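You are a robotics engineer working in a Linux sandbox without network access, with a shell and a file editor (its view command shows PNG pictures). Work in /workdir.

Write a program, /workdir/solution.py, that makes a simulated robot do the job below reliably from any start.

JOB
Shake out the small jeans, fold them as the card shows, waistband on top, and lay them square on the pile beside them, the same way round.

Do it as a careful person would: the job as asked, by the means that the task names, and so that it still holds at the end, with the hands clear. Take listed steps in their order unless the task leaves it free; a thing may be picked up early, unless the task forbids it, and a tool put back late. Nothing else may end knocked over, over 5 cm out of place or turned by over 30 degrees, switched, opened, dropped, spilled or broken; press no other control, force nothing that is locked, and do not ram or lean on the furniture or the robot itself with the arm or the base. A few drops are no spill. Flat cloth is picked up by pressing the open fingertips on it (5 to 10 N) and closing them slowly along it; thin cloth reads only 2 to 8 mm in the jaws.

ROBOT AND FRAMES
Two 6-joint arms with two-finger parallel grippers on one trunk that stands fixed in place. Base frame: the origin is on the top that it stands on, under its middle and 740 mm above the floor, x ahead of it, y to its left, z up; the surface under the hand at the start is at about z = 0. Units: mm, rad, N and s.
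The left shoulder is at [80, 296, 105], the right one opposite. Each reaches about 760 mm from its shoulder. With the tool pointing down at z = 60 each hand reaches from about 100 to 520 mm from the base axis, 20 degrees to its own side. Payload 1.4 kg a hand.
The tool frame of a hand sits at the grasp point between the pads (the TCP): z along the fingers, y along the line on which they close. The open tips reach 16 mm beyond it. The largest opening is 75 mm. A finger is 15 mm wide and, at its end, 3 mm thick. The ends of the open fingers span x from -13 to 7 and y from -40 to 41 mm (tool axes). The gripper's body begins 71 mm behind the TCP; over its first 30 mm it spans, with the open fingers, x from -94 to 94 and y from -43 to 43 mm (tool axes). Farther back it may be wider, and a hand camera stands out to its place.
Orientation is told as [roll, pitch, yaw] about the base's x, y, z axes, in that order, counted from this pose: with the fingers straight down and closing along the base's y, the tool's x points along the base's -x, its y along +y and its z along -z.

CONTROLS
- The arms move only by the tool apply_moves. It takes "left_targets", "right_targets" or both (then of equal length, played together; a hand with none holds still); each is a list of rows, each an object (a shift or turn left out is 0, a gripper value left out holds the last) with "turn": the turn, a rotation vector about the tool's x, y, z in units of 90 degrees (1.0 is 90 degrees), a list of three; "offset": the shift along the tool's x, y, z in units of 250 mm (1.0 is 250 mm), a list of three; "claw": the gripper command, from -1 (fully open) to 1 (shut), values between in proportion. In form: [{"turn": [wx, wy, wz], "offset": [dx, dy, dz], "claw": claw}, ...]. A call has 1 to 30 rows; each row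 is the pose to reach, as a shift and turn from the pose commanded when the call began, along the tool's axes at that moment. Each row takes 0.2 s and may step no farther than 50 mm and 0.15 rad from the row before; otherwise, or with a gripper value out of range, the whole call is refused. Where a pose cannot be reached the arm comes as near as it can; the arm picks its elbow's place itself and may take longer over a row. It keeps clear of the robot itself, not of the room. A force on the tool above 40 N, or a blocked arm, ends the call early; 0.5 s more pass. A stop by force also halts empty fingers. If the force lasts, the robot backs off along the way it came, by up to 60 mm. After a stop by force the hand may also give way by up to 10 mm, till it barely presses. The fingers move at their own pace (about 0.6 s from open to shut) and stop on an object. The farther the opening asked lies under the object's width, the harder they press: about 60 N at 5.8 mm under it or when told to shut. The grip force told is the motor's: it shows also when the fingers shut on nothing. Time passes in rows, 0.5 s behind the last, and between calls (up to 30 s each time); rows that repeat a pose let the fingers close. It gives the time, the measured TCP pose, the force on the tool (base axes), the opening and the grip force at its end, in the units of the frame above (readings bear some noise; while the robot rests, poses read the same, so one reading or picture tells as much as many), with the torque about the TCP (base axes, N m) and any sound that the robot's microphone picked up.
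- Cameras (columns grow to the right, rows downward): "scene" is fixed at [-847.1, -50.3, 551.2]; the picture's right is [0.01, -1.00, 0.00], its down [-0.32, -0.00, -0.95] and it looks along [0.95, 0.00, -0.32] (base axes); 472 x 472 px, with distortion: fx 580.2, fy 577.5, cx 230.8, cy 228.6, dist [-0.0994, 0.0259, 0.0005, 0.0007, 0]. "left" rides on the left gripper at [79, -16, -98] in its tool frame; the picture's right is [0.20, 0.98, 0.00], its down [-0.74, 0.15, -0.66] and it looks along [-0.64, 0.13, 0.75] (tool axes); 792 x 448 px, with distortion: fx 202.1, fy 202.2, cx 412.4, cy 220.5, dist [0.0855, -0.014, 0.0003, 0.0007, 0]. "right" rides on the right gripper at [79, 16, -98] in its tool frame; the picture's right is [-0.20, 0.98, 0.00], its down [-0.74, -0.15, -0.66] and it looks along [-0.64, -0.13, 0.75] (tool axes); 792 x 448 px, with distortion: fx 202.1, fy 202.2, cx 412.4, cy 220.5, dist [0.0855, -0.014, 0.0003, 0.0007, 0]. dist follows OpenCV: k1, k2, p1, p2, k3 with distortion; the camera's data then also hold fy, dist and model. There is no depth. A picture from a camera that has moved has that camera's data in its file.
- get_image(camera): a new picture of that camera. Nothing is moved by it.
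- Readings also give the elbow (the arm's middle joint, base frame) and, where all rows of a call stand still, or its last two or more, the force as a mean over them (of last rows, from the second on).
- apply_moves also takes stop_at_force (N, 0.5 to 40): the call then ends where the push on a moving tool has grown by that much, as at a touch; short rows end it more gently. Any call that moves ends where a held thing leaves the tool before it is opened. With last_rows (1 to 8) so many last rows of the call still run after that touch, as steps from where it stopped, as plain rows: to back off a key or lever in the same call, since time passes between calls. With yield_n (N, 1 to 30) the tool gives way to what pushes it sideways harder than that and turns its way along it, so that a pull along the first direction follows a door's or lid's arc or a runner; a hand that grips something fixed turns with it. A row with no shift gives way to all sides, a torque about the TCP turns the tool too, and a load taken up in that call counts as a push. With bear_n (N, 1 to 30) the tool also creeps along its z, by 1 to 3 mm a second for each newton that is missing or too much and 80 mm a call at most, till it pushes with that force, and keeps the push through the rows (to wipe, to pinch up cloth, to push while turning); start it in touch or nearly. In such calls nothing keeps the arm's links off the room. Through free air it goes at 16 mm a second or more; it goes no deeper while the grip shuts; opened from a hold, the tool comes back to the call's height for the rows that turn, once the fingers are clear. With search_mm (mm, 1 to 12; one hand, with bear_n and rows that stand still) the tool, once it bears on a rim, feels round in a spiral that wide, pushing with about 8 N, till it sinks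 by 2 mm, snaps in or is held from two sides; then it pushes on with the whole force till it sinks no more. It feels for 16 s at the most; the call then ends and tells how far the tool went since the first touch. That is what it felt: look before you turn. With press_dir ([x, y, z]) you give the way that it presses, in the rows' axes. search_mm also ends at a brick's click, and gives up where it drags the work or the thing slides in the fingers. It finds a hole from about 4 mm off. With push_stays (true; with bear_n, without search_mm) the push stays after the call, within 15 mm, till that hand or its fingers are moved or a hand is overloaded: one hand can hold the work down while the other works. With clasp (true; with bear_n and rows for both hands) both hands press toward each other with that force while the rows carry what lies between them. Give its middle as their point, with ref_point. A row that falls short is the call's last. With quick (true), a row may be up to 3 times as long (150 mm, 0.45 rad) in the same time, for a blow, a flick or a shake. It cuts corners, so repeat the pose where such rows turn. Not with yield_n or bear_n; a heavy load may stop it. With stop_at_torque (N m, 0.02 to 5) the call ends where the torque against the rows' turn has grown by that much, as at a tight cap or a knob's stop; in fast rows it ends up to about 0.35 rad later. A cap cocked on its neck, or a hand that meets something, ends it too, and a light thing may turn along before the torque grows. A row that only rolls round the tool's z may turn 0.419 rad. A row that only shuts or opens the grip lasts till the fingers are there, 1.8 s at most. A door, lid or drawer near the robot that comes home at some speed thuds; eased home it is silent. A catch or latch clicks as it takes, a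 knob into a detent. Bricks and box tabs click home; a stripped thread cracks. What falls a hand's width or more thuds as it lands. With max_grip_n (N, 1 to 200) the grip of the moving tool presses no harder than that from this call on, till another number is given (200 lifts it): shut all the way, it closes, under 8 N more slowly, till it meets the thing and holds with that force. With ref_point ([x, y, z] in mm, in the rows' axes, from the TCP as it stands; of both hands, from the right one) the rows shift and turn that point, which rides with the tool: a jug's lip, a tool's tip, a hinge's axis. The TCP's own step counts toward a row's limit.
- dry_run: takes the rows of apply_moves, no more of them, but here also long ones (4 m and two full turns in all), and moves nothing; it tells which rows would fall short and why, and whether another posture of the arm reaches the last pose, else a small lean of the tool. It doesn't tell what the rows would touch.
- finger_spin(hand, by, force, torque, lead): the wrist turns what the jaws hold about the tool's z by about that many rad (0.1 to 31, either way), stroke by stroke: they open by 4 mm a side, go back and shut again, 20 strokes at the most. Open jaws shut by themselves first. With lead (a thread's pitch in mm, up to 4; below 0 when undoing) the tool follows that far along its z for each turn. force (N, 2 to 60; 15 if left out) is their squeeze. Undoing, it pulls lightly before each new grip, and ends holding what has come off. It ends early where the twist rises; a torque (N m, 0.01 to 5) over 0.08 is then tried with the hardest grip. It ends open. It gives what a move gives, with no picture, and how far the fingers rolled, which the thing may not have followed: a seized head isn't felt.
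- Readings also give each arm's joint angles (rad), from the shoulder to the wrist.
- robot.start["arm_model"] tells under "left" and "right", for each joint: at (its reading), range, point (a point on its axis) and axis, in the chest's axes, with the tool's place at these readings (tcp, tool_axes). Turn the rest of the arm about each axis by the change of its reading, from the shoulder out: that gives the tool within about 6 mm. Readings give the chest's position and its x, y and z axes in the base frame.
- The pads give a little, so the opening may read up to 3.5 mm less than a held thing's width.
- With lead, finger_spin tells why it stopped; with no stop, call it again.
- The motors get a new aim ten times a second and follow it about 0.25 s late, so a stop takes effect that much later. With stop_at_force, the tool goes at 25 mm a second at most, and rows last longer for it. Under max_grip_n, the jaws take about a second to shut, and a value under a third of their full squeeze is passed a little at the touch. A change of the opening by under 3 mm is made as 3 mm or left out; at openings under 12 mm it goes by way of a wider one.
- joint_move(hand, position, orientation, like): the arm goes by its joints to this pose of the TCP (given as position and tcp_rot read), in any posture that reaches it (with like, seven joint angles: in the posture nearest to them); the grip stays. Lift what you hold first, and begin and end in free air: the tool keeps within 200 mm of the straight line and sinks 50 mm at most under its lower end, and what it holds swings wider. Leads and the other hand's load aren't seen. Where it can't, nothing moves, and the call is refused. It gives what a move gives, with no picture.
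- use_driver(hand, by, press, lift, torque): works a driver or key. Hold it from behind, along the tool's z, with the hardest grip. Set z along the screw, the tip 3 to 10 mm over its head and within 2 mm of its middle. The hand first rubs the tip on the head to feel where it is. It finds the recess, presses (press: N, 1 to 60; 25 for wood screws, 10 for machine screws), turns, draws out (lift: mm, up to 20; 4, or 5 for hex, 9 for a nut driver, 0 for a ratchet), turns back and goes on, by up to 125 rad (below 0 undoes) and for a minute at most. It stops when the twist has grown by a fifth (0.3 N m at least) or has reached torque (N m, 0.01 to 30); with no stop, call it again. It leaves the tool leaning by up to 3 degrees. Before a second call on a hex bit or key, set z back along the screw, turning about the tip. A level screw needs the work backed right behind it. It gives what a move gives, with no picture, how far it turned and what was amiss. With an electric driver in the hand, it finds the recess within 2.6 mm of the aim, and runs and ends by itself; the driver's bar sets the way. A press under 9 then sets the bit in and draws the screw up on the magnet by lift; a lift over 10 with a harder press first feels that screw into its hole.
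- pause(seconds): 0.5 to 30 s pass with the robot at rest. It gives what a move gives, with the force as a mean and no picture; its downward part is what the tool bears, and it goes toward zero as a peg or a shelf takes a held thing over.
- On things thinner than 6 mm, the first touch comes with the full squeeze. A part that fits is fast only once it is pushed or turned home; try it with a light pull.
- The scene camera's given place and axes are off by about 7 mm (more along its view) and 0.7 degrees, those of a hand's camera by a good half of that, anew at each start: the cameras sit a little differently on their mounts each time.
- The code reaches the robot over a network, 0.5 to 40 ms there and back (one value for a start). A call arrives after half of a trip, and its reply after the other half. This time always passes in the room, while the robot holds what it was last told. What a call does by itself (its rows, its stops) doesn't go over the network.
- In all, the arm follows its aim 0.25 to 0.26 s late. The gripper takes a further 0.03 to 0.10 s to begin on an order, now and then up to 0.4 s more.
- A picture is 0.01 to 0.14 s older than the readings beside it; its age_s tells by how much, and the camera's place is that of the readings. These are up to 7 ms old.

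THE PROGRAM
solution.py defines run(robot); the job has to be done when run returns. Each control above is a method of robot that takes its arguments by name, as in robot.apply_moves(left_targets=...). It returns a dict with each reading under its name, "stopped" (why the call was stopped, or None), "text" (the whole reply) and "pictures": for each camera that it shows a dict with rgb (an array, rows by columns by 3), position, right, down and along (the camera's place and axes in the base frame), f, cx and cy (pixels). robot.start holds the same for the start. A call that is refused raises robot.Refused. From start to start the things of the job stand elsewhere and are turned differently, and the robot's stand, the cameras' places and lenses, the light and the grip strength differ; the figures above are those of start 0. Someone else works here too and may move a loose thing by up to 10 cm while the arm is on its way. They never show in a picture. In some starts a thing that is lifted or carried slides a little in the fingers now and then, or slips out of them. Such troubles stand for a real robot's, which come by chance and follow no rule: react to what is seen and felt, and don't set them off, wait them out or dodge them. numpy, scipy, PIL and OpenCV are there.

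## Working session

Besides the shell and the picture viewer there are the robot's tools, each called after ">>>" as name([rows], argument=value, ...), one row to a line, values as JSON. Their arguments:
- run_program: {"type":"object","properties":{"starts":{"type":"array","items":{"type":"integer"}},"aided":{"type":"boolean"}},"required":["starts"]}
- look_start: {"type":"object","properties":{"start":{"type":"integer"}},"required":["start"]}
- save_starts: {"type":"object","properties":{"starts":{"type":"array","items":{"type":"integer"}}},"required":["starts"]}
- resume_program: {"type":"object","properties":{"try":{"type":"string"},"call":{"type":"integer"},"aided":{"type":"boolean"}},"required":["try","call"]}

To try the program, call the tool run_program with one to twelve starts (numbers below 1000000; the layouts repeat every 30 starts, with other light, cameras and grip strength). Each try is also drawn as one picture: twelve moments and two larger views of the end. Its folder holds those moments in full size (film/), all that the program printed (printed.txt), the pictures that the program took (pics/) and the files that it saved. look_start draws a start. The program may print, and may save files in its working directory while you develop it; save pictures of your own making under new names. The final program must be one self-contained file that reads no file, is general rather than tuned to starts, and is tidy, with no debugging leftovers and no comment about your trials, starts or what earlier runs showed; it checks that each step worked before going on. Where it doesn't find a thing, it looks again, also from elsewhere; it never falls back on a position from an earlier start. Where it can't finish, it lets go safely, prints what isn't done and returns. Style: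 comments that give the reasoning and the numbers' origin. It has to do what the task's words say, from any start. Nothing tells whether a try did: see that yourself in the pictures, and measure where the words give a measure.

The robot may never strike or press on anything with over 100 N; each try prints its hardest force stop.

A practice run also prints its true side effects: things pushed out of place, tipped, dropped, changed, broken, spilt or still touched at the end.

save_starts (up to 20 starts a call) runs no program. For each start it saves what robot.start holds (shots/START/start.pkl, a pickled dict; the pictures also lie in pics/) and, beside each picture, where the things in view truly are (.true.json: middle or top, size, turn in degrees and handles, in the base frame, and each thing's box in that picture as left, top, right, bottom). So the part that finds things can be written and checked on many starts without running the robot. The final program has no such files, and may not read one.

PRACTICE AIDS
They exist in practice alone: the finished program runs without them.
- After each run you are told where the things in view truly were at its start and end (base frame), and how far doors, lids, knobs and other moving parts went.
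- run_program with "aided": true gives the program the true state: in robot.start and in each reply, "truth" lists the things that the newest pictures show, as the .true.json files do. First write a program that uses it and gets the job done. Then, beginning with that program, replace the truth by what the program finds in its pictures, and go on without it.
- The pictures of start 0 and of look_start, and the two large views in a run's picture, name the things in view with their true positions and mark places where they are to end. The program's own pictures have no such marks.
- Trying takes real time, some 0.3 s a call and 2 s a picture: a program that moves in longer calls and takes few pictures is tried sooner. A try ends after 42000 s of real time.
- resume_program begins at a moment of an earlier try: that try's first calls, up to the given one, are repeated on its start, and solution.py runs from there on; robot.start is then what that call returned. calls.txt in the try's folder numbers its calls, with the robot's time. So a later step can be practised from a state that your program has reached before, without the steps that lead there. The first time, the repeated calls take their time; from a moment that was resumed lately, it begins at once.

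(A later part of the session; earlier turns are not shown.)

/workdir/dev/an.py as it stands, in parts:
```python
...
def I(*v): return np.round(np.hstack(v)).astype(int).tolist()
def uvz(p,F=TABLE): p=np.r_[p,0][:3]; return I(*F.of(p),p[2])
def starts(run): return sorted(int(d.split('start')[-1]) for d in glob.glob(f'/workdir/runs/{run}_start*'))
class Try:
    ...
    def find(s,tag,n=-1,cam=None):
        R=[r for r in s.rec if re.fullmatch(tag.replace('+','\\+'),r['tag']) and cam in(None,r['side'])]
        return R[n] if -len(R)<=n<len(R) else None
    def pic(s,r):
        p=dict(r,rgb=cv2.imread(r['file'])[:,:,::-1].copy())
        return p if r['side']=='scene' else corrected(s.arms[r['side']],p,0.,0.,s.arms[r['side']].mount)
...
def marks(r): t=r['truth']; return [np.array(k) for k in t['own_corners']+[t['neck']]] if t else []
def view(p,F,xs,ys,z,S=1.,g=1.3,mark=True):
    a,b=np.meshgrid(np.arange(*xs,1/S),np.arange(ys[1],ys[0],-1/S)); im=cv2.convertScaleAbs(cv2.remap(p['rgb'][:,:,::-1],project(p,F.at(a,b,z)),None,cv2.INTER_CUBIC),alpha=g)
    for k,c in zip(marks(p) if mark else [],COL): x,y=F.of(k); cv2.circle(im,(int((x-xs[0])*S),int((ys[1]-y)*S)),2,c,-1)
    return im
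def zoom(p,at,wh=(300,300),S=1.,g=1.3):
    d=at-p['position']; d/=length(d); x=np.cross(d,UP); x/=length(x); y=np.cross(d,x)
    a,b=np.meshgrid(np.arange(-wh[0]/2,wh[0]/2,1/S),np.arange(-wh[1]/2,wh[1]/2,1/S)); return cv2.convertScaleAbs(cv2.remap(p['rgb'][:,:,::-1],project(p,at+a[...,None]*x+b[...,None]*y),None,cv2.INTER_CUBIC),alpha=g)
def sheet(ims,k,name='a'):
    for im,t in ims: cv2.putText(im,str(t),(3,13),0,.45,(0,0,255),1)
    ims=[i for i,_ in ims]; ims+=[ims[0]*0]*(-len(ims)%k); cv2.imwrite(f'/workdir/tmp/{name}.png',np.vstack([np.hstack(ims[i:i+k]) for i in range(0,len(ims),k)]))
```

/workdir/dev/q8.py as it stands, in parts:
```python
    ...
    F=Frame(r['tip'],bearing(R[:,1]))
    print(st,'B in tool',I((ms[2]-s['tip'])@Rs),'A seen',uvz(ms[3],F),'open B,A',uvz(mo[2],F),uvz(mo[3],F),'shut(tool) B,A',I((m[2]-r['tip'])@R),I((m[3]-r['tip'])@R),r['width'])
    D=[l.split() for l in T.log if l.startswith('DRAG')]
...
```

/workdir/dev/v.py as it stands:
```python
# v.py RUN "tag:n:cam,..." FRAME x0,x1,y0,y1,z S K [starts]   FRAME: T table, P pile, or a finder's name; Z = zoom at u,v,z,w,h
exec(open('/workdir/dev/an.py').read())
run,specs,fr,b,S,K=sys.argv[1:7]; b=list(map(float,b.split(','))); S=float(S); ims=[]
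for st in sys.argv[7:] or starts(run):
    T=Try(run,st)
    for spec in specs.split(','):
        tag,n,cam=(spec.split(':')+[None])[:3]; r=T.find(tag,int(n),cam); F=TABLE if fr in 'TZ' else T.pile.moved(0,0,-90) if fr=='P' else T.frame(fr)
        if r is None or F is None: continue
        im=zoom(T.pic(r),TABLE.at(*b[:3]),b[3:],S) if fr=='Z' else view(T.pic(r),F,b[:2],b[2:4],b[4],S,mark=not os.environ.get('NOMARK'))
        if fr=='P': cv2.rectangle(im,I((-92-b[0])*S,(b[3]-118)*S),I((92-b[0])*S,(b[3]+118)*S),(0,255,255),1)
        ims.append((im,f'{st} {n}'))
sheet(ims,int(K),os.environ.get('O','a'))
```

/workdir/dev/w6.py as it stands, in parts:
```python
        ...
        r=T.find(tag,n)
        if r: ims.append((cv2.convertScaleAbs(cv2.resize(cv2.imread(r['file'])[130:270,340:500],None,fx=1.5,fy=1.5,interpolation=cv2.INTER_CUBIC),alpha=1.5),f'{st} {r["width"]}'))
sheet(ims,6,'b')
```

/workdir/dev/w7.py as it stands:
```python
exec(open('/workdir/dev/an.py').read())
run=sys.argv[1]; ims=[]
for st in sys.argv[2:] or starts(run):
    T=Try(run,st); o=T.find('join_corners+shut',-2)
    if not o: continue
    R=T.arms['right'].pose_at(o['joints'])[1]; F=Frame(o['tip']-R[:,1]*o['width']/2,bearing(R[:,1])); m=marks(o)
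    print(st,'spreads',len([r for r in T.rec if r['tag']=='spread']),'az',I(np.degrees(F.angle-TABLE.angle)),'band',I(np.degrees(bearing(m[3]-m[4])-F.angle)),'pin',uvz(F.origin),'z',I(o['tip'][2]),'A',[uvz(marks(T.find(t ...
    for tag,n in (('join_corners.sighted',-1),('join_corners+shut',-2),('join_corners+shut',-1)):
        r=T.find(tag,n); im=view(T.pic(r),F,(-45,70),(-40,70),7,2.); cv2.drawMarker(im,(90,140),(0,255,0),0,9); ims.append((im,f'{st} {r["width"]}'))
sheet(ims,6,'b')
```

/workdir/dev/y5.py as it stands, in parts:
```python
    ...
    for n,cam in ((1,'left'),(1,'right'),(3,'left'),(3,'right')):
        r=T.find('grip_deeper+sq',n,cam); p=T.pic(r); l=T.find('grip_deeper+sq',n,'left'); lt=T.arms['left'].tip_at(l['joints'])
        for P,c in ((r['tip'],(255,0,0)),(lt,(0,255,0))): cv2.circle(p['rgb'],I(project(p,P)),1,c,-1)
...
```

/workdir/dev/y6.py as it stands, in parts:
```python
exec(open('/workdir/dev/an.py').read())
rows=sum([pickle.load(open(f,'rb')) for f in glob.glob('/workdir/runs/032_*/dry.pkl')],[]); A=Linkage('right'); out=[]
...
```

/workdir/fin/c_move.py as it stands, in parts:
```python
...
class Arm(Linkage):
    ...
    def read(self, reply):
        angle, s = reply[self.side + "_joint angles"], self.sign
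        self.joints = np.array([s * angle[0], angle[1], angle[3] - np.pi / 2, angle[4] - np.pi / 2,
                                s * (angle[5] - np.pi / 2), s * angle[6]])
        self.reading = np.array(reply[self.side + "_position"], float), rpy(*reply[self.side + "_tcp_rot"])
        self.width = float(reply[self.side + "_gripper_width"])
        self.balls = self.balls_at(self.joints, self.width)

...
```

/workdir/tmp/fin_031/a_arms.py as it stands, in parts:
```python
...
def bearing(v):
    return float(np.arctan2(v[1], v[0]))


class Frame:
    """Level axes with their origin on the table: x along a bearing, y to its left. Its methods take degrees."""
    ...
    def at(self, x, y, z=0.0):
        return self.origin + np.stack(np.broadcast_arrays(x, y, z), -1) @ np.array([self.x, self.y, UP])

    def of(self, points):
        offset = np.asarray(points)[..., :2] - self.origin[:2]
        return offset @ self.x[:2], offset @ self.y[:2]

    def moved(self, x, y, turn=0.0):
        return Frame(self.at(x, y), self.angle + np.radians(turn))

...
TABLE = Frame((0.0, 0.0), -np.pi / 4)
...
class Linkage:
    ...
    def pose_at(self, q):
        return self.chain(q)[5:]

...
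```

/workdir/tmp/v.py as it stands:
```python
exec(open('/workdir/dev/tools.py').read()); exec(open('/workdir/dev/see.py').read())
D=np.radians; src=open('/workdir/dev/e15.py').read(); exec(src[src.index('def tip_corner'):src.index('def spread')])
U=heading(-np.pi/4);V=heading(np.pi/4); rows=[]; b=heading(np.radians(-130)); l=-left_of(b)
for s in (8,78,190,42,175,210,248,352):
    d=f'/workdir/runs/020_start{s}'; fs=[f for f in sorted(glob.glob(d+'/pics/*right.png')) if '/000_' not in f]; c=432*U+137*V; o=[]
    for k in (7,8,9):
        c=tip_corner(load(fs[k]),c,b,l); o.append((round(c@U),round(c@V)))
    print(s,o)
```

>>> run_program(starts=[27,32,83,105,134,153,200,210,261,282,305,352], aided=true)

```text
start 27: the program ran to its end; ended at 144 s after 95 calls; force stops 0; side effects: kid jeans is still touched; picture: runs/033_start27/film.png
truly, at the start (base frame, mm): small jeans middle [196.0, -109.0, 19.0], its own corners (two of the hem, then the upper outer ends) [[179.0, -400.0, 10.0], [289.0, -143.0, 5.0], [277.0, -147.0, 8.0], [190.0, -67.0, 2.0]], the middle of its top edge [274.0, -51.0, 3.0], 39% lying open; folded small jeans middle [494.0, -481.0, 64.0], turned -45.0 degrees; folded small jeans middle [484.0, -484.0, 39.0], turned -44.0 degrees; folded small jeans middle [495.0, -481.0, 13.0], turned -46.0 degrees; jeans folding card middle [436.0, 13.0, 133.0], turned -57.0 degrees
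truly, at the end (base frame, mm): small jeans middle [137.0, 100.0, 321.0], its own corners (two of the hem, then the upper outer ends) [[73.0, 155.0, 10.0], [130.0, 48.0, 1.0], [116.0, 120.0, 637.0], [121.0, 109.0, 633.0]], the middle of its top edge [191.0, 99.0, 618.0], 8% lying open; jeans folding card middle [436.0, 13.0, 133.0], turned -57.0 degrees
crash <run_path>.Trouble: the legs would not lie on each other

start 32: the program ran to its end; ended at 163 s after 122 calls; force stops 0; side effects: kid jeans is still touched; picture: runs/033_start32/film.png
truly, at the start (base frame, mm): small jeans middle [198.0, -84.0, 19.0], its own corners (two of the hem, then the upper outer ends) [[123.0, -365.0, 10.0], [282.0, -135.0, 5.0], [270.0, -137.0, 8.0], [200.0, -41.0, 2.0]], the middle of its top edge [286.0, -42.0, 3.0], 39% lying open; folded small jeans middle [494.0, -481.0, 64.0], turned -45.0 degrees; folded small jeans middle [484.0, -484.0, 39.0], turned -44.0 degrees; folded small jeans middle [495.0, -481.0, 13.0], turned -46.0 degrees; jeans folding card middle [465.0, 30.0, 133.0], turned -46.0 degrees
truly, at the end (base frame, mm): small jeans middle [157.0, 66.0, 275.0], its own corners (two of the hem, then the upper outer ends) [[70.0, -3.0, 7.0], [117.0, -35.0, 2.0], [149.0, 82.0, 598.0], [146.0, 79.0, 594.0]], the middle of its top edge [232.0, 114.0, 546.0], 12% lying open; jeans folding card middle [465.0, 30.0, 133.0], turned -46.0 degrees
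crash <run_path>.Trouble: the legs would not lie on each other

start 83: the program ran to its end; ended at 176 s after 113 calls; force stops 0; side effects: none; picture: runs/033_start83/film.png
truly, at the start (base frame, mm): small jeans middle [217.0, -116.0, 19.0], its own corners (two of the hem, then the upper outer ends) [[184.0, -405.0, 10.0], [308.0, -154.0, 5.0], [296.0, -157.0, 8.0], [213.0, -73.0, 2.0]], the middle of its top edge [298.0, -62.0, 3.0], 39% lying open; folded small jeans middle [494.0, -481.0, 64.0], turned -45.0 degrees; folded small jeans middle [484.0, -484.0, 39.0], turned -44.0 degrees; jeans folding card middle [556.0, -111.0, 133.0], turned -32.0 degrees; folded small jeans middle [495.0, -481.0, 13.0], turned -46.0 degrees
truly, at the end (base frame, mm): small jeans middle [499.0, -478.0, 95.0], its own corners (two of the hem, then the upper outer ends) [[440.0, -482.0, 78.0], [432.0, -487.0, 79.0], [579.0, -399.0, 119.0], [548.0, -413.0, 101.0]], the middle of its top edge [606.0, -500.0, 106.0], 21% lying open; folded small jeans middle [496.0, -477.0, 64.0], turned -50.0 degrees; folded small jeans middle [489.0, -478.0, 39.0], turned -47.0 degrees; folded small jeans middle [499.0, -478.0, 13.0], turned -50.0 degrees

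start 105: the program ran to its end; ended at 189 s after 138 calls; force stops 0; side effects: none; picture: runs/033_start105/film.png
truly, at the start (base frame, mm): small jeans middle [214.0, -73.0, 19.0], its own corners (two of the hem, then the upper outer ends) [[195.0, -364.0, 10.0], [306.0, -107.0, 5.0], [295.0, -111.0, 8.0], [208.0, -31.0, 2.0]], the middle of its top edge [292.0, -16.0, 3.0], 39% lying open; folded small jeans middle [494.0, -481.0, 64.0], turned -45.0 degrees; folded small jeans middle [484.0, -484.0, 39.0], turned -44.0 degrees; folded small jeans middle [495.0, -481.0, 13.0], turned -46.0 degrees; jeans folding card middle [425.0, 17.0, 133.0], turned -55.0 degrees
truly, at the end (base frame, mm): small jeans middle [335.0, -157.0, 14.0], its own corners (two of the hem, then the upper outer ends) [[132.0, 16.0, 9.0], [206.0, -122.0, 8.0], [505.0, -252.0, 24.0], [333.0, -121.0, 16.0]], the middle of its top edge [439.0, -182.0, 20.0], 36% lying open; folded small jeans middle [494.0, -480.0, 64.0], turned -46.0 degrees; folded small jeans middle [485.0, -483.0, 39.0], turned -44.0 degrees; jeans folding card middle [434.0, 25.0, 133.0], turned -55.0 degrees; folded small jeans middle [496.0, -480.0, 13.0], turned -47.0 degrees
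crash <run_path>.Trouble: the pair of jeans was not found

start 134: the program ran to its end; ended at 167 s after 110 calls; force stops 0; side effects: none; picture: runs/033_start134/film.png
truly, at the start (base frame, mm): small jeans middle [220.0, -109.0, 19.0], its own corners (two of the hem, then the upper outer ends) [[117.0, -382.0, 10.0], [299.0, -169.0, 5.0], [286.0, -169.0, 8.0], [226.0, -67.0, 2.0]], the middle of its top edge [311.0, -77.0, 3.0], 39% lying open; folded small jeans middle [494.0, -481.0, 64.0], turned -45.0 degrees; folded small jeans middle [484.0, -484.0, 39.0], turned -44.0 degrees; folded small jeans middle [495.0, -481.0, 13.0], turned -46.0 degrees; jeans folding card middle [475.0, -13.0, 133.0], turned -44.0 degrees
truly, at the end (base frame, mm): small jeans middle [498.0, -481.0, 93.0], its own corners (two of the hem, then the upper outer ends) [[441.0, -492.0, 78.0], [419.0, -482.0, 79.0], [547.0, -382.0, 120.0], [544.0, -396.0, 104.0]], the middle of its top edge [624.0, -459.0, 93.0], 21% lying open; folded small jeans middle [495.0, -480.0, 64.0], turned -50.0 degrees; folded small jeans middle [485.0, -483.0, 39.0], turned -44.0 degrees; folded small jeans middle [496.0, -481.0, 13.0], turned -47.0 degrees; jeans folding card middle [475.0, -13.0, 133.0], turned -44.0 degrees

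start 153: the program ran to its end; ended at 212 s after 157 calls; force stops 0; side effects: none; picture: runs/033_start153/film.png
truly, at the start (base frame, mm): small jeans middle [235.0, -140.0, 19.0], its own corners (two of the hem, then the upper outer ends) [[274.0, -428.0, 10.0], [332.0, -155.0, 5.0], [322.0, -161.0, 8.0], [221.0, -99.0, 2.0]], the middle of its top edge [300.0, -68.0, 3.0], 39% lying open; folded small jeans middle [494.0, -481.0, 64.0], turned -45.0 degrees; folded small jeans middle [484.0, -484.0, 39.0], turned -44.0 degrees; folded small jeans middle [495.0, -481.0, 13.0], turned -46.0 degrees; jeans folding card middle [386.0, 21.0, 133.0], turned -43.0 degrees
truly, at the end (base frame, mm): small jeans middle [486.0, -490.0, 96.0], its own corners (two of the hem, then the upper outer ends) [[364.0, -503.0, 88.0], [462.0, -502.0, 80.0], [574.0, -408.0, 112.0], [554.0, -574.0, 32.0]], the middle of its top edge [573.0, -513.0, 88.0], 21% lying open; jeans folding card middle [392.0, 28.0, 133.0], turned -42.0 degrees; folded small jeans middle [493.0, -479.0, 64.0], turned -47.0 degrees; folded small jeans middle [485.0, -482.0, 39.0], turned -44.0 degrees

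start 200: the program ran to its end; ended at 170 s after 110 calls; force stops 0; side effects: kid jeans is still touched; picture: runs/033_start200/film.png
truly, at the start (base frame, mm): small jeans middle [297.0, -219.0, 19.0], its own corners (two of the hem, then the upper outer ends) [[271.0, -509.0, 10.0], [389.0, -256.0, 5.0], [377.0, -259.0, 8.0], [292.0, -177.0, 2.0]], the middle of its top edge [377.0, -164.0, 3.0], 39% lying open; jeans folding card middle [536.0, -94.0, 133.0], turned -43.0 degrees; folded small jeans middle [529.0, -516.0, 64.0], turned -45.0 degrees; folded small jeans middle [520.0, -519.0, 39.0], turned -44.0 degrees; folded small jeans middle [531.0, -516.0, 13.0], turned -46.0 degrees
truly, at the end (base frame, mm): small jeans middle [305.0, -181.0, 16.0], its own corners (two of the hem, then the upper outer ends) [[109.0, 0.0, 11.0], [259.0, 25.0, 12.0], [234.0, -153.0, 31.0], [248.0, -161.0, 12.0]], the middle of its top edge [329.0, -117.0, 26.0], 33% lying open; jeans folding card middle [536.0, -94.0, 133.0], turned -43.0 degrees
crash <run_path>.Trouble: the right arm was stopped (a pose was out of reach)

start 210: the program ran to its end; ended at 190 s after 139 calls; force stops 0; side effects: none; picture: runs/033_start210/film.png
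truly, at the start (base frame, mm): small jeans middle [211.0, -97.0, 19.0], its own corners (two of the hem, then the upper outer ends) [[241.0, -387.0, 9.0], [308.0, -116.0, 5.0], [297.0, -121.0, 8.0], [198.0, -57.0, 2.0]], the middle of its top edge [279.0, -27.0, 3.0], 39% lying open; folded small jeans middle [459.0, -445.0, 64.0], turned -45.0 degrees; folded small jeans middle [449.0, -448.0, 39.0], turned -44.0 degrees; folded small jeans middle [460.0, -445.0, 13.0], turned -46.0 degrees; jeans folding card middle [509.0, -61.0, 133.0], turned -51.0 degrees
truly, at the end (base frame, mm): small jeans middle [455.0, -430.0, 100.0], its own corners (two of the hem, then the upper outer ends) [[450.0, -472.0, 78.0], [422.0, -437.0, 80.0], [552.0, -374.0, 124.0], [545.0, -389.0, 114.0]], the middle of its top edge [552.0, -478.0, 98.0], 19% lying open; folded small jeans middle [460.0, -445.0, 64.0], turned -47.0 degrees; folded small jeans middle [450.0, -447.0, 39.0], turned -44.0 degrees; folded small jeans middle [461.0, -445.0, 13.0], turned -47.0 degrees; jeans folding card middle [509.0, -61.0, 133.0], turned -51.0 degrees

start 261: the program ran to its end; ended at 175 s after 113 calls; force stops 0; side effects: none; picture: runs/033_start261/film.png
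truly, at the start (base frame, mm): small jeans middle [201.0, -65.0, 19.0], its own corners (two of the hem, then the upper outer ends) [[181.0, -355.0, 9.0], [293.0, -100.0, 5.0], [282.0, -103.0, 8.0], [196.0, -22.0, 2.0]], the middle of its top edge [280.0, -8.0, 4.0], 39% lying open; folded small jeans middle [494.0, -481.0, 64.0], turned -45.0 degrees; jeans folding card middle [505.0, -97.0, 133.0], turned -45.0 degrees; folded small jeans middle [484.0, -484.0, 39.0], turned -44.0 degrees; folded small jeans middle [495.0, -481.0, 13.0], turned -46.0 degrees
truly, at the end (base frame, mm): small jeans middle [504.0, -476.0, 93.0], its own corners (two of the hem, then the upper outer ends) [[428.0, -470.0, 79.0], [432.0, -503.0, 79.0], [558.0, -383.0, 124.0], [540.0, -379.0, 115.0]], the middle of its top edge [630.0, -446.0, 94.0], 22% lying open; folded small jeans middle [494.0, -481.0, 64.0], turned -46.0 degrees; folded small jeans middle [485.0, -483.0, 39.0], turned -44.0 degrees; folded small jeans middle [496.0, -480.0, 13.0], turned -47.0 degrees

start 282: the program ran to its end; ended at 165 s after 122 calls; force stops 0; side effects: kid jeans is still touched; picture: runs/033_start282/film.png
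truly, at the start (base frame, mm): small jeans middle [217.0, -128.0, 19.0], its own corners (two of the hem, then the upper outer ends) [[225.0, -419.0, 10.0], [312.0, -153.0, 5.0], [301.0, -158.0, 8.0], [207.0, -86.0, 2.0]], the middle of its top edge [290.0, -63.0, 3.0], 39% lying open; folded small jeans middle [529.0, -516.0, 64.0], turned -45.0 degrees; folded small jeans middle [520.0, -519.0, 39.0], turned -44.0 degrees; folded small jeans middle [531.0, -516.0, 13.0], turned -46.0 degrees; jeans folding card middle [578.0, -46.0, 133.0], turned -45.0 degrees
truly, at the end (base frame, mm): small jeans middle [157.0, 75.0, 273.0], its own corners (two of the hem, then the upper outer ends) [[82.0, 15.0, 7.0], [104.0, -25.0, 2.0], [138.0, 84.0, 597.0], [138.0, 86.0, 588.0]], the middle of its top edge [205.0, 154.0, 556.0], 12% lying open
crash <run_path>.Trouble: the legs would not lie on each other

start 305: the program ran to its end; ended at 186 s after 121 calls; force stops 0; side effects: none; picture: runs/033_start305/film.png
truly, at the start (base frame, mm): small jeans middle [214.0, -103.0, 19.0], its own corners (two of the hem, then the upper outer ends) [[251.0, -392.0, 10.0], [312.0, -119.0, 5.0], [301.0, -125.0, 8.0], [200.0, -63.0, 2.0]], the middle of its top edge [280.0, -31.0, 3.0], 39% lying open; folded small jeans middle [494.0, -481.0, 64.0], turned -45.0 degrees; folded small jeans middle [484.0, -484.0, 39.0], turned -44.0 degrees; folded small jeans middle [495.0, -481.0, 13.0], turned -46.0 degrees; jeans folding card middle [491.0, -3.0, 133.0], turned -49.0 degrees
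truly, at the end (base frame, mm): small jeans middle [479.0, -483.0, 95.0], its own corners (two of the hem, then the upper outer ends) [[423.0, -466.0, 78.0], [426.0, -507.0, 88.0], [544.0, -392.0, 112.0], [522.0, -382.0, 110.0]], the middle of its top edge [585.0, -480.0, 101.0], 24% lying open; folded small jeans middle [497.0, -478.0, 64.0], turned -50.0 degrees; folded small jeans middle [492.0, -478.0, 39.0], turned -48.0 degrees; folded small jeans middle [501.0, -479.0, 13.0], turned -51.0 degrees; jeans folding card middle [491.0, -3.0, 133.0], turned -49.0 degrees

start 352: the program ran to its end; ended at 173 s after 132 calls; force stops 0; side effects: kid jeans is still touched; picture: runs/033_start352/film.png
truly, at the start (base frame, mm): small jeans middle [228.0, -111.0, 19.0], its own corners (two of the hem, then the upper outer ends) [[234.0, -402.0, 10.0], [323.0, -138.0, 5.0], [312.0, -142.0, 8.0], [219.0, -70.0, 2.0]], the middle of its top edge [301.0, -47.0, 3.0], 39% lying open; folded small jeans middle [494.0, -481.0, 64.0], turned -45.0 degrees; folded small jeans middle [484.0, -484.0, 39.0], turned -44.0 degrees; jeans folding card middle [532.0, -91.0, 133.0], turned -49.0 degrees; folded small jeans middle [495.0, -481.0, 13.0], turned -46.0 degrees
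truly, at the end (base frame, mm): small jeans middle [135.0, 83.0, 271.0], its own corners (two of the hem, then the upper outer ends) [[130.0, 161.0, 8.0], [98.0, 1.0, 2.0], [126.0, 67.0, 591.0], [132.0, 107.0, 570.0]], the middle of its top edge [169.0, 147.0, 561.0], 10% lying open
crash <run_path>.Trouble: the legs would not lie on each other
```

```bash
cd /workdir; for s in 27 83 134 200 261 305 32 105 153 210 282 352; do echo -n "$s "; grep -h "^PAR\|^HELD\|^DRAG\|^SQ.* 0 \|draw_out+hang left" runs/033_start$s/log.txt | awk '/^PAR/{printf "pin%s deep%s |",$3,$5} /^HELD/{printf " %s",$3} /^SQ/{printf " %s=%s",$2,$4} /^PIC/{printf " hang %s",$10} /^DRAG/{printf " [%s%s %d]",$2,$3,$4}'; echo; done; python3 dev/w7.py 033 | cut -c1-200 >/dev/null
```

```text
27 pin13 deep0 | 5.1 4.3 48.0 5.1 hang 4.3 [F[82,39]@-6 158] hang 4.3 [F[100,25]@0 162] hang 4.3 [F[148,1]@7 191]
83 pin18 deep0 | 4.8 3.7 47.5 7.0 hang 5.3 [F[99,78]@-8 123] hang 4.6 [F[101,71]@-8 126] 10.6
134 pin13 deep0 | 5.3 3.6 47.9 6.9 hang 4.3 [F[77,65]@-5 123] hang 4.3 [F[111,55]@-3 142] 10.6
200 pin18 deep0 | 8.7 3.7 47.7 7.1 hang 6.5 [F[94,64]@-13 145] hang 6.5 [F[84,68]@-15 156] hang 6.5 [F[77,76]@-16 154]
261 pin13 deep0 | 6.8 4.0 47.8 8.2 hang 4.2 [F[88,51]@-6 147] hang 4.0 [F[99,42]@-3 135] 13.0
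305 pin18 deep0 | 4.7 4.0 48.0 5.0 hang 4.7 [F[116,44]@1 158] hang 4.7 [F[99,55]@-3 153] hang 4.7 [F[103,54]@-3 165] 10.5
32 pin13 deep1 | 4.8 3.8 48.3 8.3 left=0.0 hang 4.5 [Noneinf 0] hang 4.5 [Noneinf 0] hang 4.5 [Noneinf 0]
105 pin18 deep1 | 6.7 3.8 48.3 9.0 left=0.0 hang 2.9 [F[62,66]@-4 146] hang 2.9 [F[50,106]@-13 134] 1.9
153 pin13 deep1 | 6.8 3.2 47.6 6.0 left=0.0 hang 2.8 [F[62,53]@2 132] hang 2.8 [Noneinf 0] hang 2.8 [F[59,64]@0 120] 0.0 9.2
210 pin18 deep1 | 4.9 4.3 47.5 7.6 left=0.0 hang 6.9 [F[61,49]@10 146] hang 6.9 [F[56,41]@12 139] 11.9
282 pin13 deep1 | 5.0 3.8 48.0 6.8 left=0.0 hang 6.5 [Noneinf 0] hang 6.5 [Noneinf 0] hang 6.5 [Noneinf 0]
352 pin18 deep1 | 5.2 3.6 47.6 6.4 left=4.8 right=6.0 hang 5.6 [F[88,101]@-13 122] hang 5.2 [Noneinf 0] hang 5.2 [Noneinf 0]Traceback (most recent call last):
  File "/workdir/dev/w7.py", line 7, in <module>
    print(st,'spreads',len([r for r in T.rec if r['tag']=='spread']),'az',I(np.degrees(F.angle-TABLE.angle)),'band',I(np.degrees(bearing(m[3]-m[4])-F.angle)),'pin',uvz(F.origin),'z',I(o['tip'][2]),'A',[uvz(marks(T.find(t,n))[3],F) for t,n in (('spread',-1),('join_corners.sighted',-2),('join_corners.sighted',-1),('join_corners+shut',-2))],'seen',[uvz(TABLE.at(*eval(l[14:])),F) for l in T.log if l.startswith('SEE outermost')][-3:],'N',uvz(m[4],F),'shut tip',uvz(T.find('join_corners+shut',-1)['tip'],F))
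                                                                                                                                                                                                              ~~~~~^^^^^^^^^^^^^
  File "<string>", line 27, in marks
TypeError: 'NoneType' object is not subscriptable
```

View /workdir/tmp/b.png

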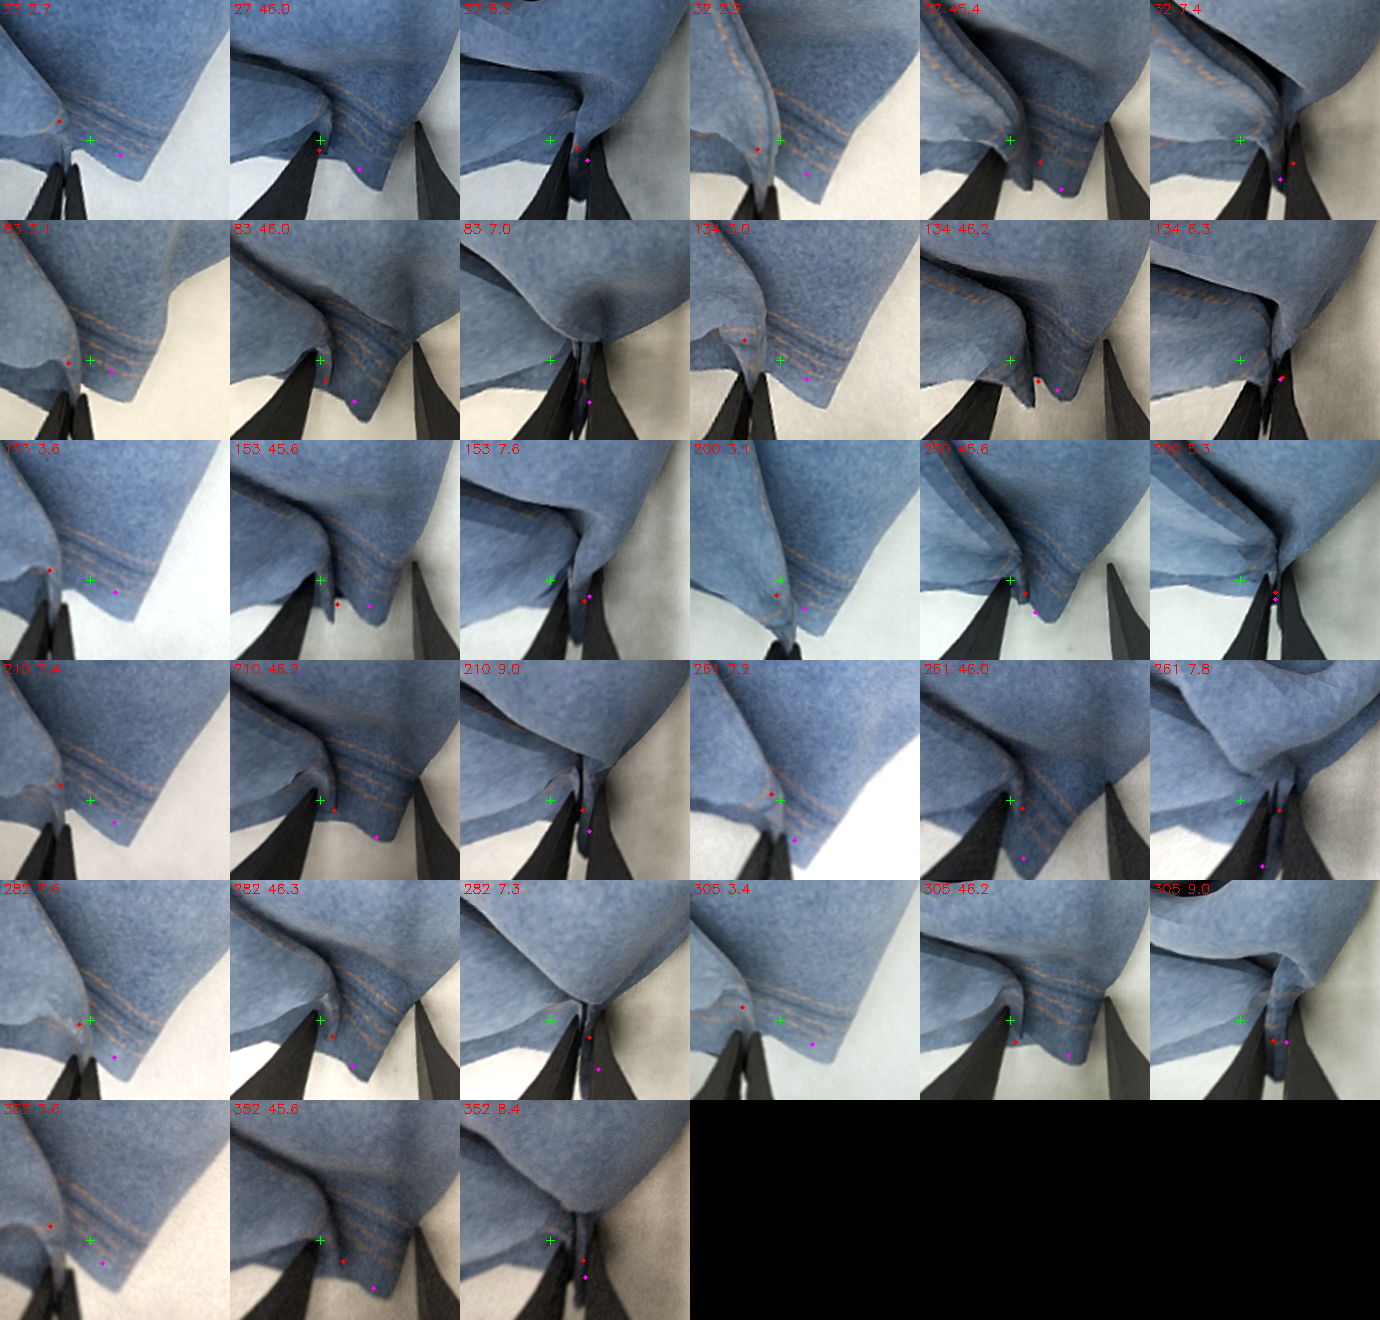

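```bash
cd /workdir; cat > dev/y7.py <<'E'
exec(open('/workdir/dev/an.py').read())
run=sys.argv[1]; ims=[]; band=TABLE.moved(110,130,125)
for st in sys.argv[2:] or starts(run):
    T=Try(run,st); r0=T.find('grip_deeper+set',0,'left')
    if not r0: continue
    rel=lambda r:[I(*band.of(k),k[2]-290) for k in marks(r)[2:]]
    h=T.find('hoist+f'); F=Frame(h['tip'],bearing(h['turn'][:,2]))
    print(st,'hang',h['width'],[I(*F.of(k),k[2]-h['tip'][2]) for k in marks(h)[2:]],'low',r0['width'],rel(r0),'Lshut',rel(T.find('grip_deeper+sq',1,'left'))[2],'end',rel(T.find('grip_deeper+sq',-1,'left')))
    for tag,n,cam in (('set',0,'left'),('set',1,'left'),('set',1,'right'),('sq',0,'left'),('sq',0,'right'),('sq',1,'left'),('sq',1,'right'),('sq',-1,'right')):
        r=T.find('grip_deeper+'+tag,n,cam); ims.append((zoom(T.pic(r),band.at(25,0,260),(220,200),1.),f'{st} {tag}{n} {cam}'))
sheet(ims,8)
E
python3 dev/y7.py 033
```

```text
32 hang 4.5 [[6, -3, 3], [0, -1, -4], [20, -86, -43]] low 4.5 [[4, 1, 5], [-4, -3, 3], [75, -1, -70]] Lshut [75, 0, -70] end [[4, 1, 5], [-4, -3, 3], [75, -1, -70]]
105 hang 2.9 [[-60, -111, -166], [19, -4, -6], [7, -73, -102]] low 2.9 [[80, -55, -194], [8, 6, -5], [68, 5, -114]] Lshut [60, 23, -118] end [[85, -29, -197], [8, 6, -5], [58, 25, -118]]
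153 hang 3.0 [[17, 0, -6], [27, -1, -12], [53, -77, -71]] low 2.8 [[5, 5, -10], [10, 12, -18], [68, 14, -94]] Lshut [66, 14, -95] end [[5, 5, -10], [10, 12, -18], [66, 14, -95]]
210 hang 7.0 [[4, -7, 4], [9, -3, -5], [-39, -70, -32]] low 6.9 [[4, -2, 7], [1, -1, -4], [72, -24, -69]] Lshut [73, -21, -70] end [[4, -2, 7], [1, -1, -4], [73, -22, -70]]
282 hang 6.6 [[3, 2, 2], [6, 5, -7], [-41, -53, -35]] low 6.5 [[-3, 3, 5], [-7, 3, -5], [73, -10, -64]] Lshut [73, -1, -66] end [[-3, 3, 5], [-7, 3, -5], [73, -6, -65]]
352 hang 5.2 [[2, -11, -3], [26, 1, -10], [-11, -84, -18]] low 5.2 [[4, -6, 1], [7, 14, -18], [90, 19, -41]] Lshut [99, -7, -39] end [[4, -4, -8], [40, 10, -35], [99, -1, -41]]
```

View /workdir/tmp/a.png

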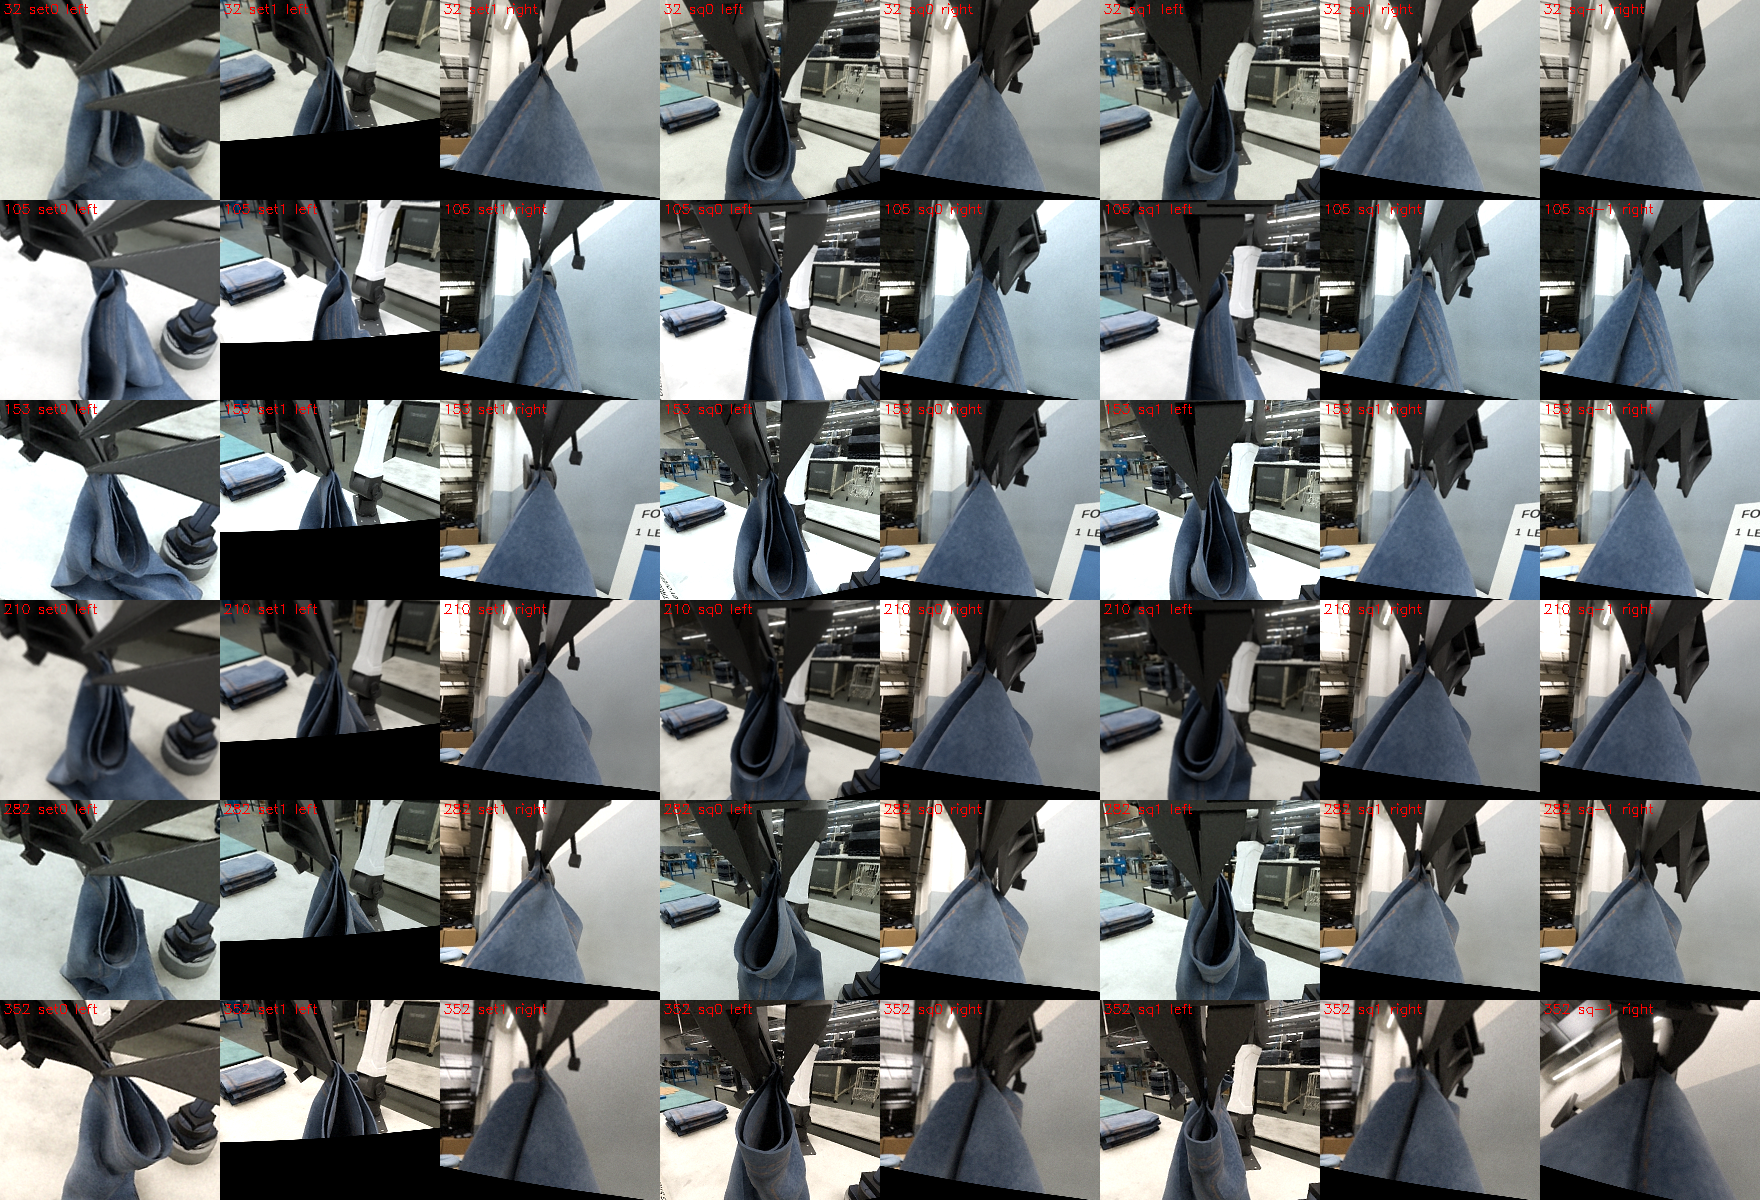

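```bash
cd /workdir; cat > dev/w7.py <<'E'
exec(open('/workdir/dev/an.py').read())
run=sys.argv[1]; ims=[]
def tool(r): return [I((k-r['tip'])@r['turn']) for k in marks(r)[2:4]]
for st in sys.argv[2:] or starts(run):
    T=Try(run,st); o=T.find('join_corners+shut',-2)
    if not o: continue
    R=T.arms['right'].pose_at(o['joints'])[1]; F=Frame(o['tip']-R[:,1]*o['width']/2,bearing(R[:,1])); m=marks(o); s=T.find('join_corners+shut',-1); f=T.find('join_corners+f',-1); h=T.find('hoist+f',-1) or f
    print(st,'az',I(np.degrees(F.angle-TABLE.angle)),'B0',tool(T.find('join_corners',-1))[0],'open B,A',[uvz(k,F) for k in m[2:4]],'shut',uvz(s['tip'],F),s['width'],tool(s),'up',f['width'],tool(f),'hang',h['width'],tool(h))
    for tag,n in (('join_corners',-1),('join_corners+shut',-2),('join_corners+shut',-1)):
        r=T.find(tag,n); im=view(T.pic(r),F,(-35,60),(-35,50),7,1.8); cv2.drawMarker(im,(63,90),(0,255,0),0,9); ims.append((im,f'{st} {r["width"]}'))
sheet(ims,9,'b')
E
python3 dev/w7.py 033
```

```text
27 az [80] B0 [-7, -1, 4] open B,A [[11, -1, 10], [29, -5, 3]] shut [17, 0, 8] 5.1 [[0, -1, 1], [2, 1, -4]] up 4.7 [[0, 1, 2], [2, 3, -3]] hang 4.3 [[16, -2, 9], [18, 0, -2]]
32 az [62] B0 [-10, 1, -1] open B,A [[16, -6, 7], [30, -4, 8]] shut [17, 2, 5] 8.3 [[-8, 0, -6], [-4, 2, -6]] up 8.3 [[-8, 1, -6], [-4, 4, -6]] hang 4.5 [[0, -3, 7], [3, -1, -2]]
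83 az [65] B0 [-10, -1, 1] open B,A [[9, -9, 13], [39, 4, 1]] shut [13, 2, 8] 7.0 [[-11, -1, -5], [9, 2, 3]] up 7.0 [[-10, 1, -4], [11, 3, 6]] hang 5.3 [[0, -9, 5], [21, -2, 12]]
105 az [70] B0 [-9, 0, 2] open B,A [[3, -8, 5], [27, -9, 3]] shut [17, 0, 5] 9.0 [[-7, -1, 1], [1, 2, -1]] up 9.0 [[-7, 1, 3], [2, 4, 1]] hang 2.9 [[110, -119, -131], [14, -5, 14]]
134 az [62] B0 [-9, 1, -10] open B,A [[14, -7, 13], [16, -5, 2]] shut [15, 1, 7] 6.9 [[-11, 0, -5], [5, 3, 3]] up 4.6 [[-12, 2, -5], [1, 4, 9]] hang 4.3 [[-1, -3, 4], [14, -2, 15]]
153 az [70] B0 [-6, -1, 3] open B,A [[6, -5, 5], [16, -6, 2]] shut [18, 1, 8] 6.0 [[-3, -1, 5], [4, 2, 6]] up 5.6 [[-3, 2, 6], [0, 4, 13]] hang 3.0 [[12, -1, 12], [22, -3, 18]]
200 az [67] B0 [-13, 0, -8] open B,A [[15, -13, 19], [22, -3, 2]] shut [18, 0, 5] 7.1 [[-14, 2, -17], [5, 3, -1]] up 6.5 [[-13, 2, -16], [4, 4, 0]] hang 6.8 [[-5, 1, -8], [16, 3, 2]]
210 az [67] B0 [-11, 0, -1] open B,A [[11, -8, 14], [33, -7, 4]] shut [21, 1, 4] 7.6 [[-9, -1, -9], [1, 1, -3]] up 7.1 [[-8, 0, -9], [2, 3, -2]] hang 7.0 [[-2, -7, 6], [8, -4, 5]]
261 az [63] B0 [-4, 0, 1] open B,A [[5, -2, 8], [26, -4, 6]] shut [18, 1, 5] 8.2 [[-4, 0, -2], [0, 4, -4]] up 5.0 [[-3, 2, -2], [2, 3, -4]] hang 4.2 [[6, 0, 10], [10, 1, 2]]
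282 az [66] B0 [-10, 0, -1] open B,A [[14, -8, 10], [23, -7, 3]] shut [18, 1, 4] 6.8 [[-9, -1, -9], [1, 2, -4]] up 6.6 [[-10, 0, -8], [0, 4, -3]] hang 6.6 [[0, 2, 3], [10, 4, 2]]
305 az [62] B0 [-8, 0, 0] open B,A [[5, -8, 6], [27, -10, 7]] shut [19, 1, 3] 5.0 [[-7, -1, -1], [-5, 1, -6]] up 4.7 [[-7, 0, 0], [-5, 2, -4]] hang 4.7 [[2, 7, 14], [4, 9, 4]]
352 az [79] B0 [-12, 0, 3] open B,A [[16, -7, 17], [49, 1, 1]] shut [23, 1, 9] 6.4 [[-8, 0, -6], [2, 9, 4]] up 6.4 [[-8, 1, -6], [4, 10, 10]] hang 5.2 [[2, -12, 1], [21, -1, 18]]
```

View /workdir/tmp/b.png

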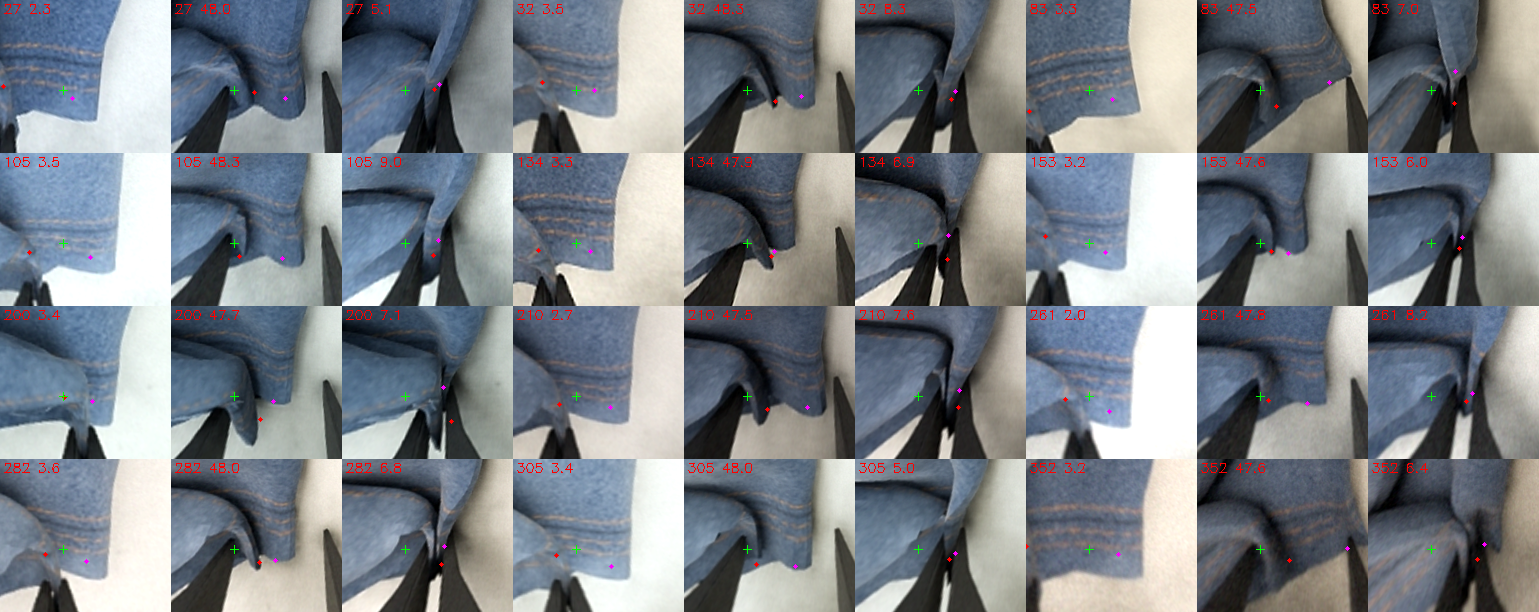

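```bash
cd /workdir
python3 dev/v.py 033 "draw_out:0,draw_out:1" T -30,470,-20,230,6 0.6 6 27 83 134 200 261 305 352 32 282; O=b python3 dev/v.py 033 "after_run:-1" P -200,200,-190,190,85 0.75 6 83 134 261 305 210 153; python3 -c "
import cv2,numpy as np
a=cv2.imread('tmp/a.png');b=cv2.imread('tmp/b.png');w=min(a.shape[1],b.shape[1]);cv2.imwrite('tmp/c.png',np.vstack([a[:,:w],b[:,:w]]))"
```

```text
(no output)
```

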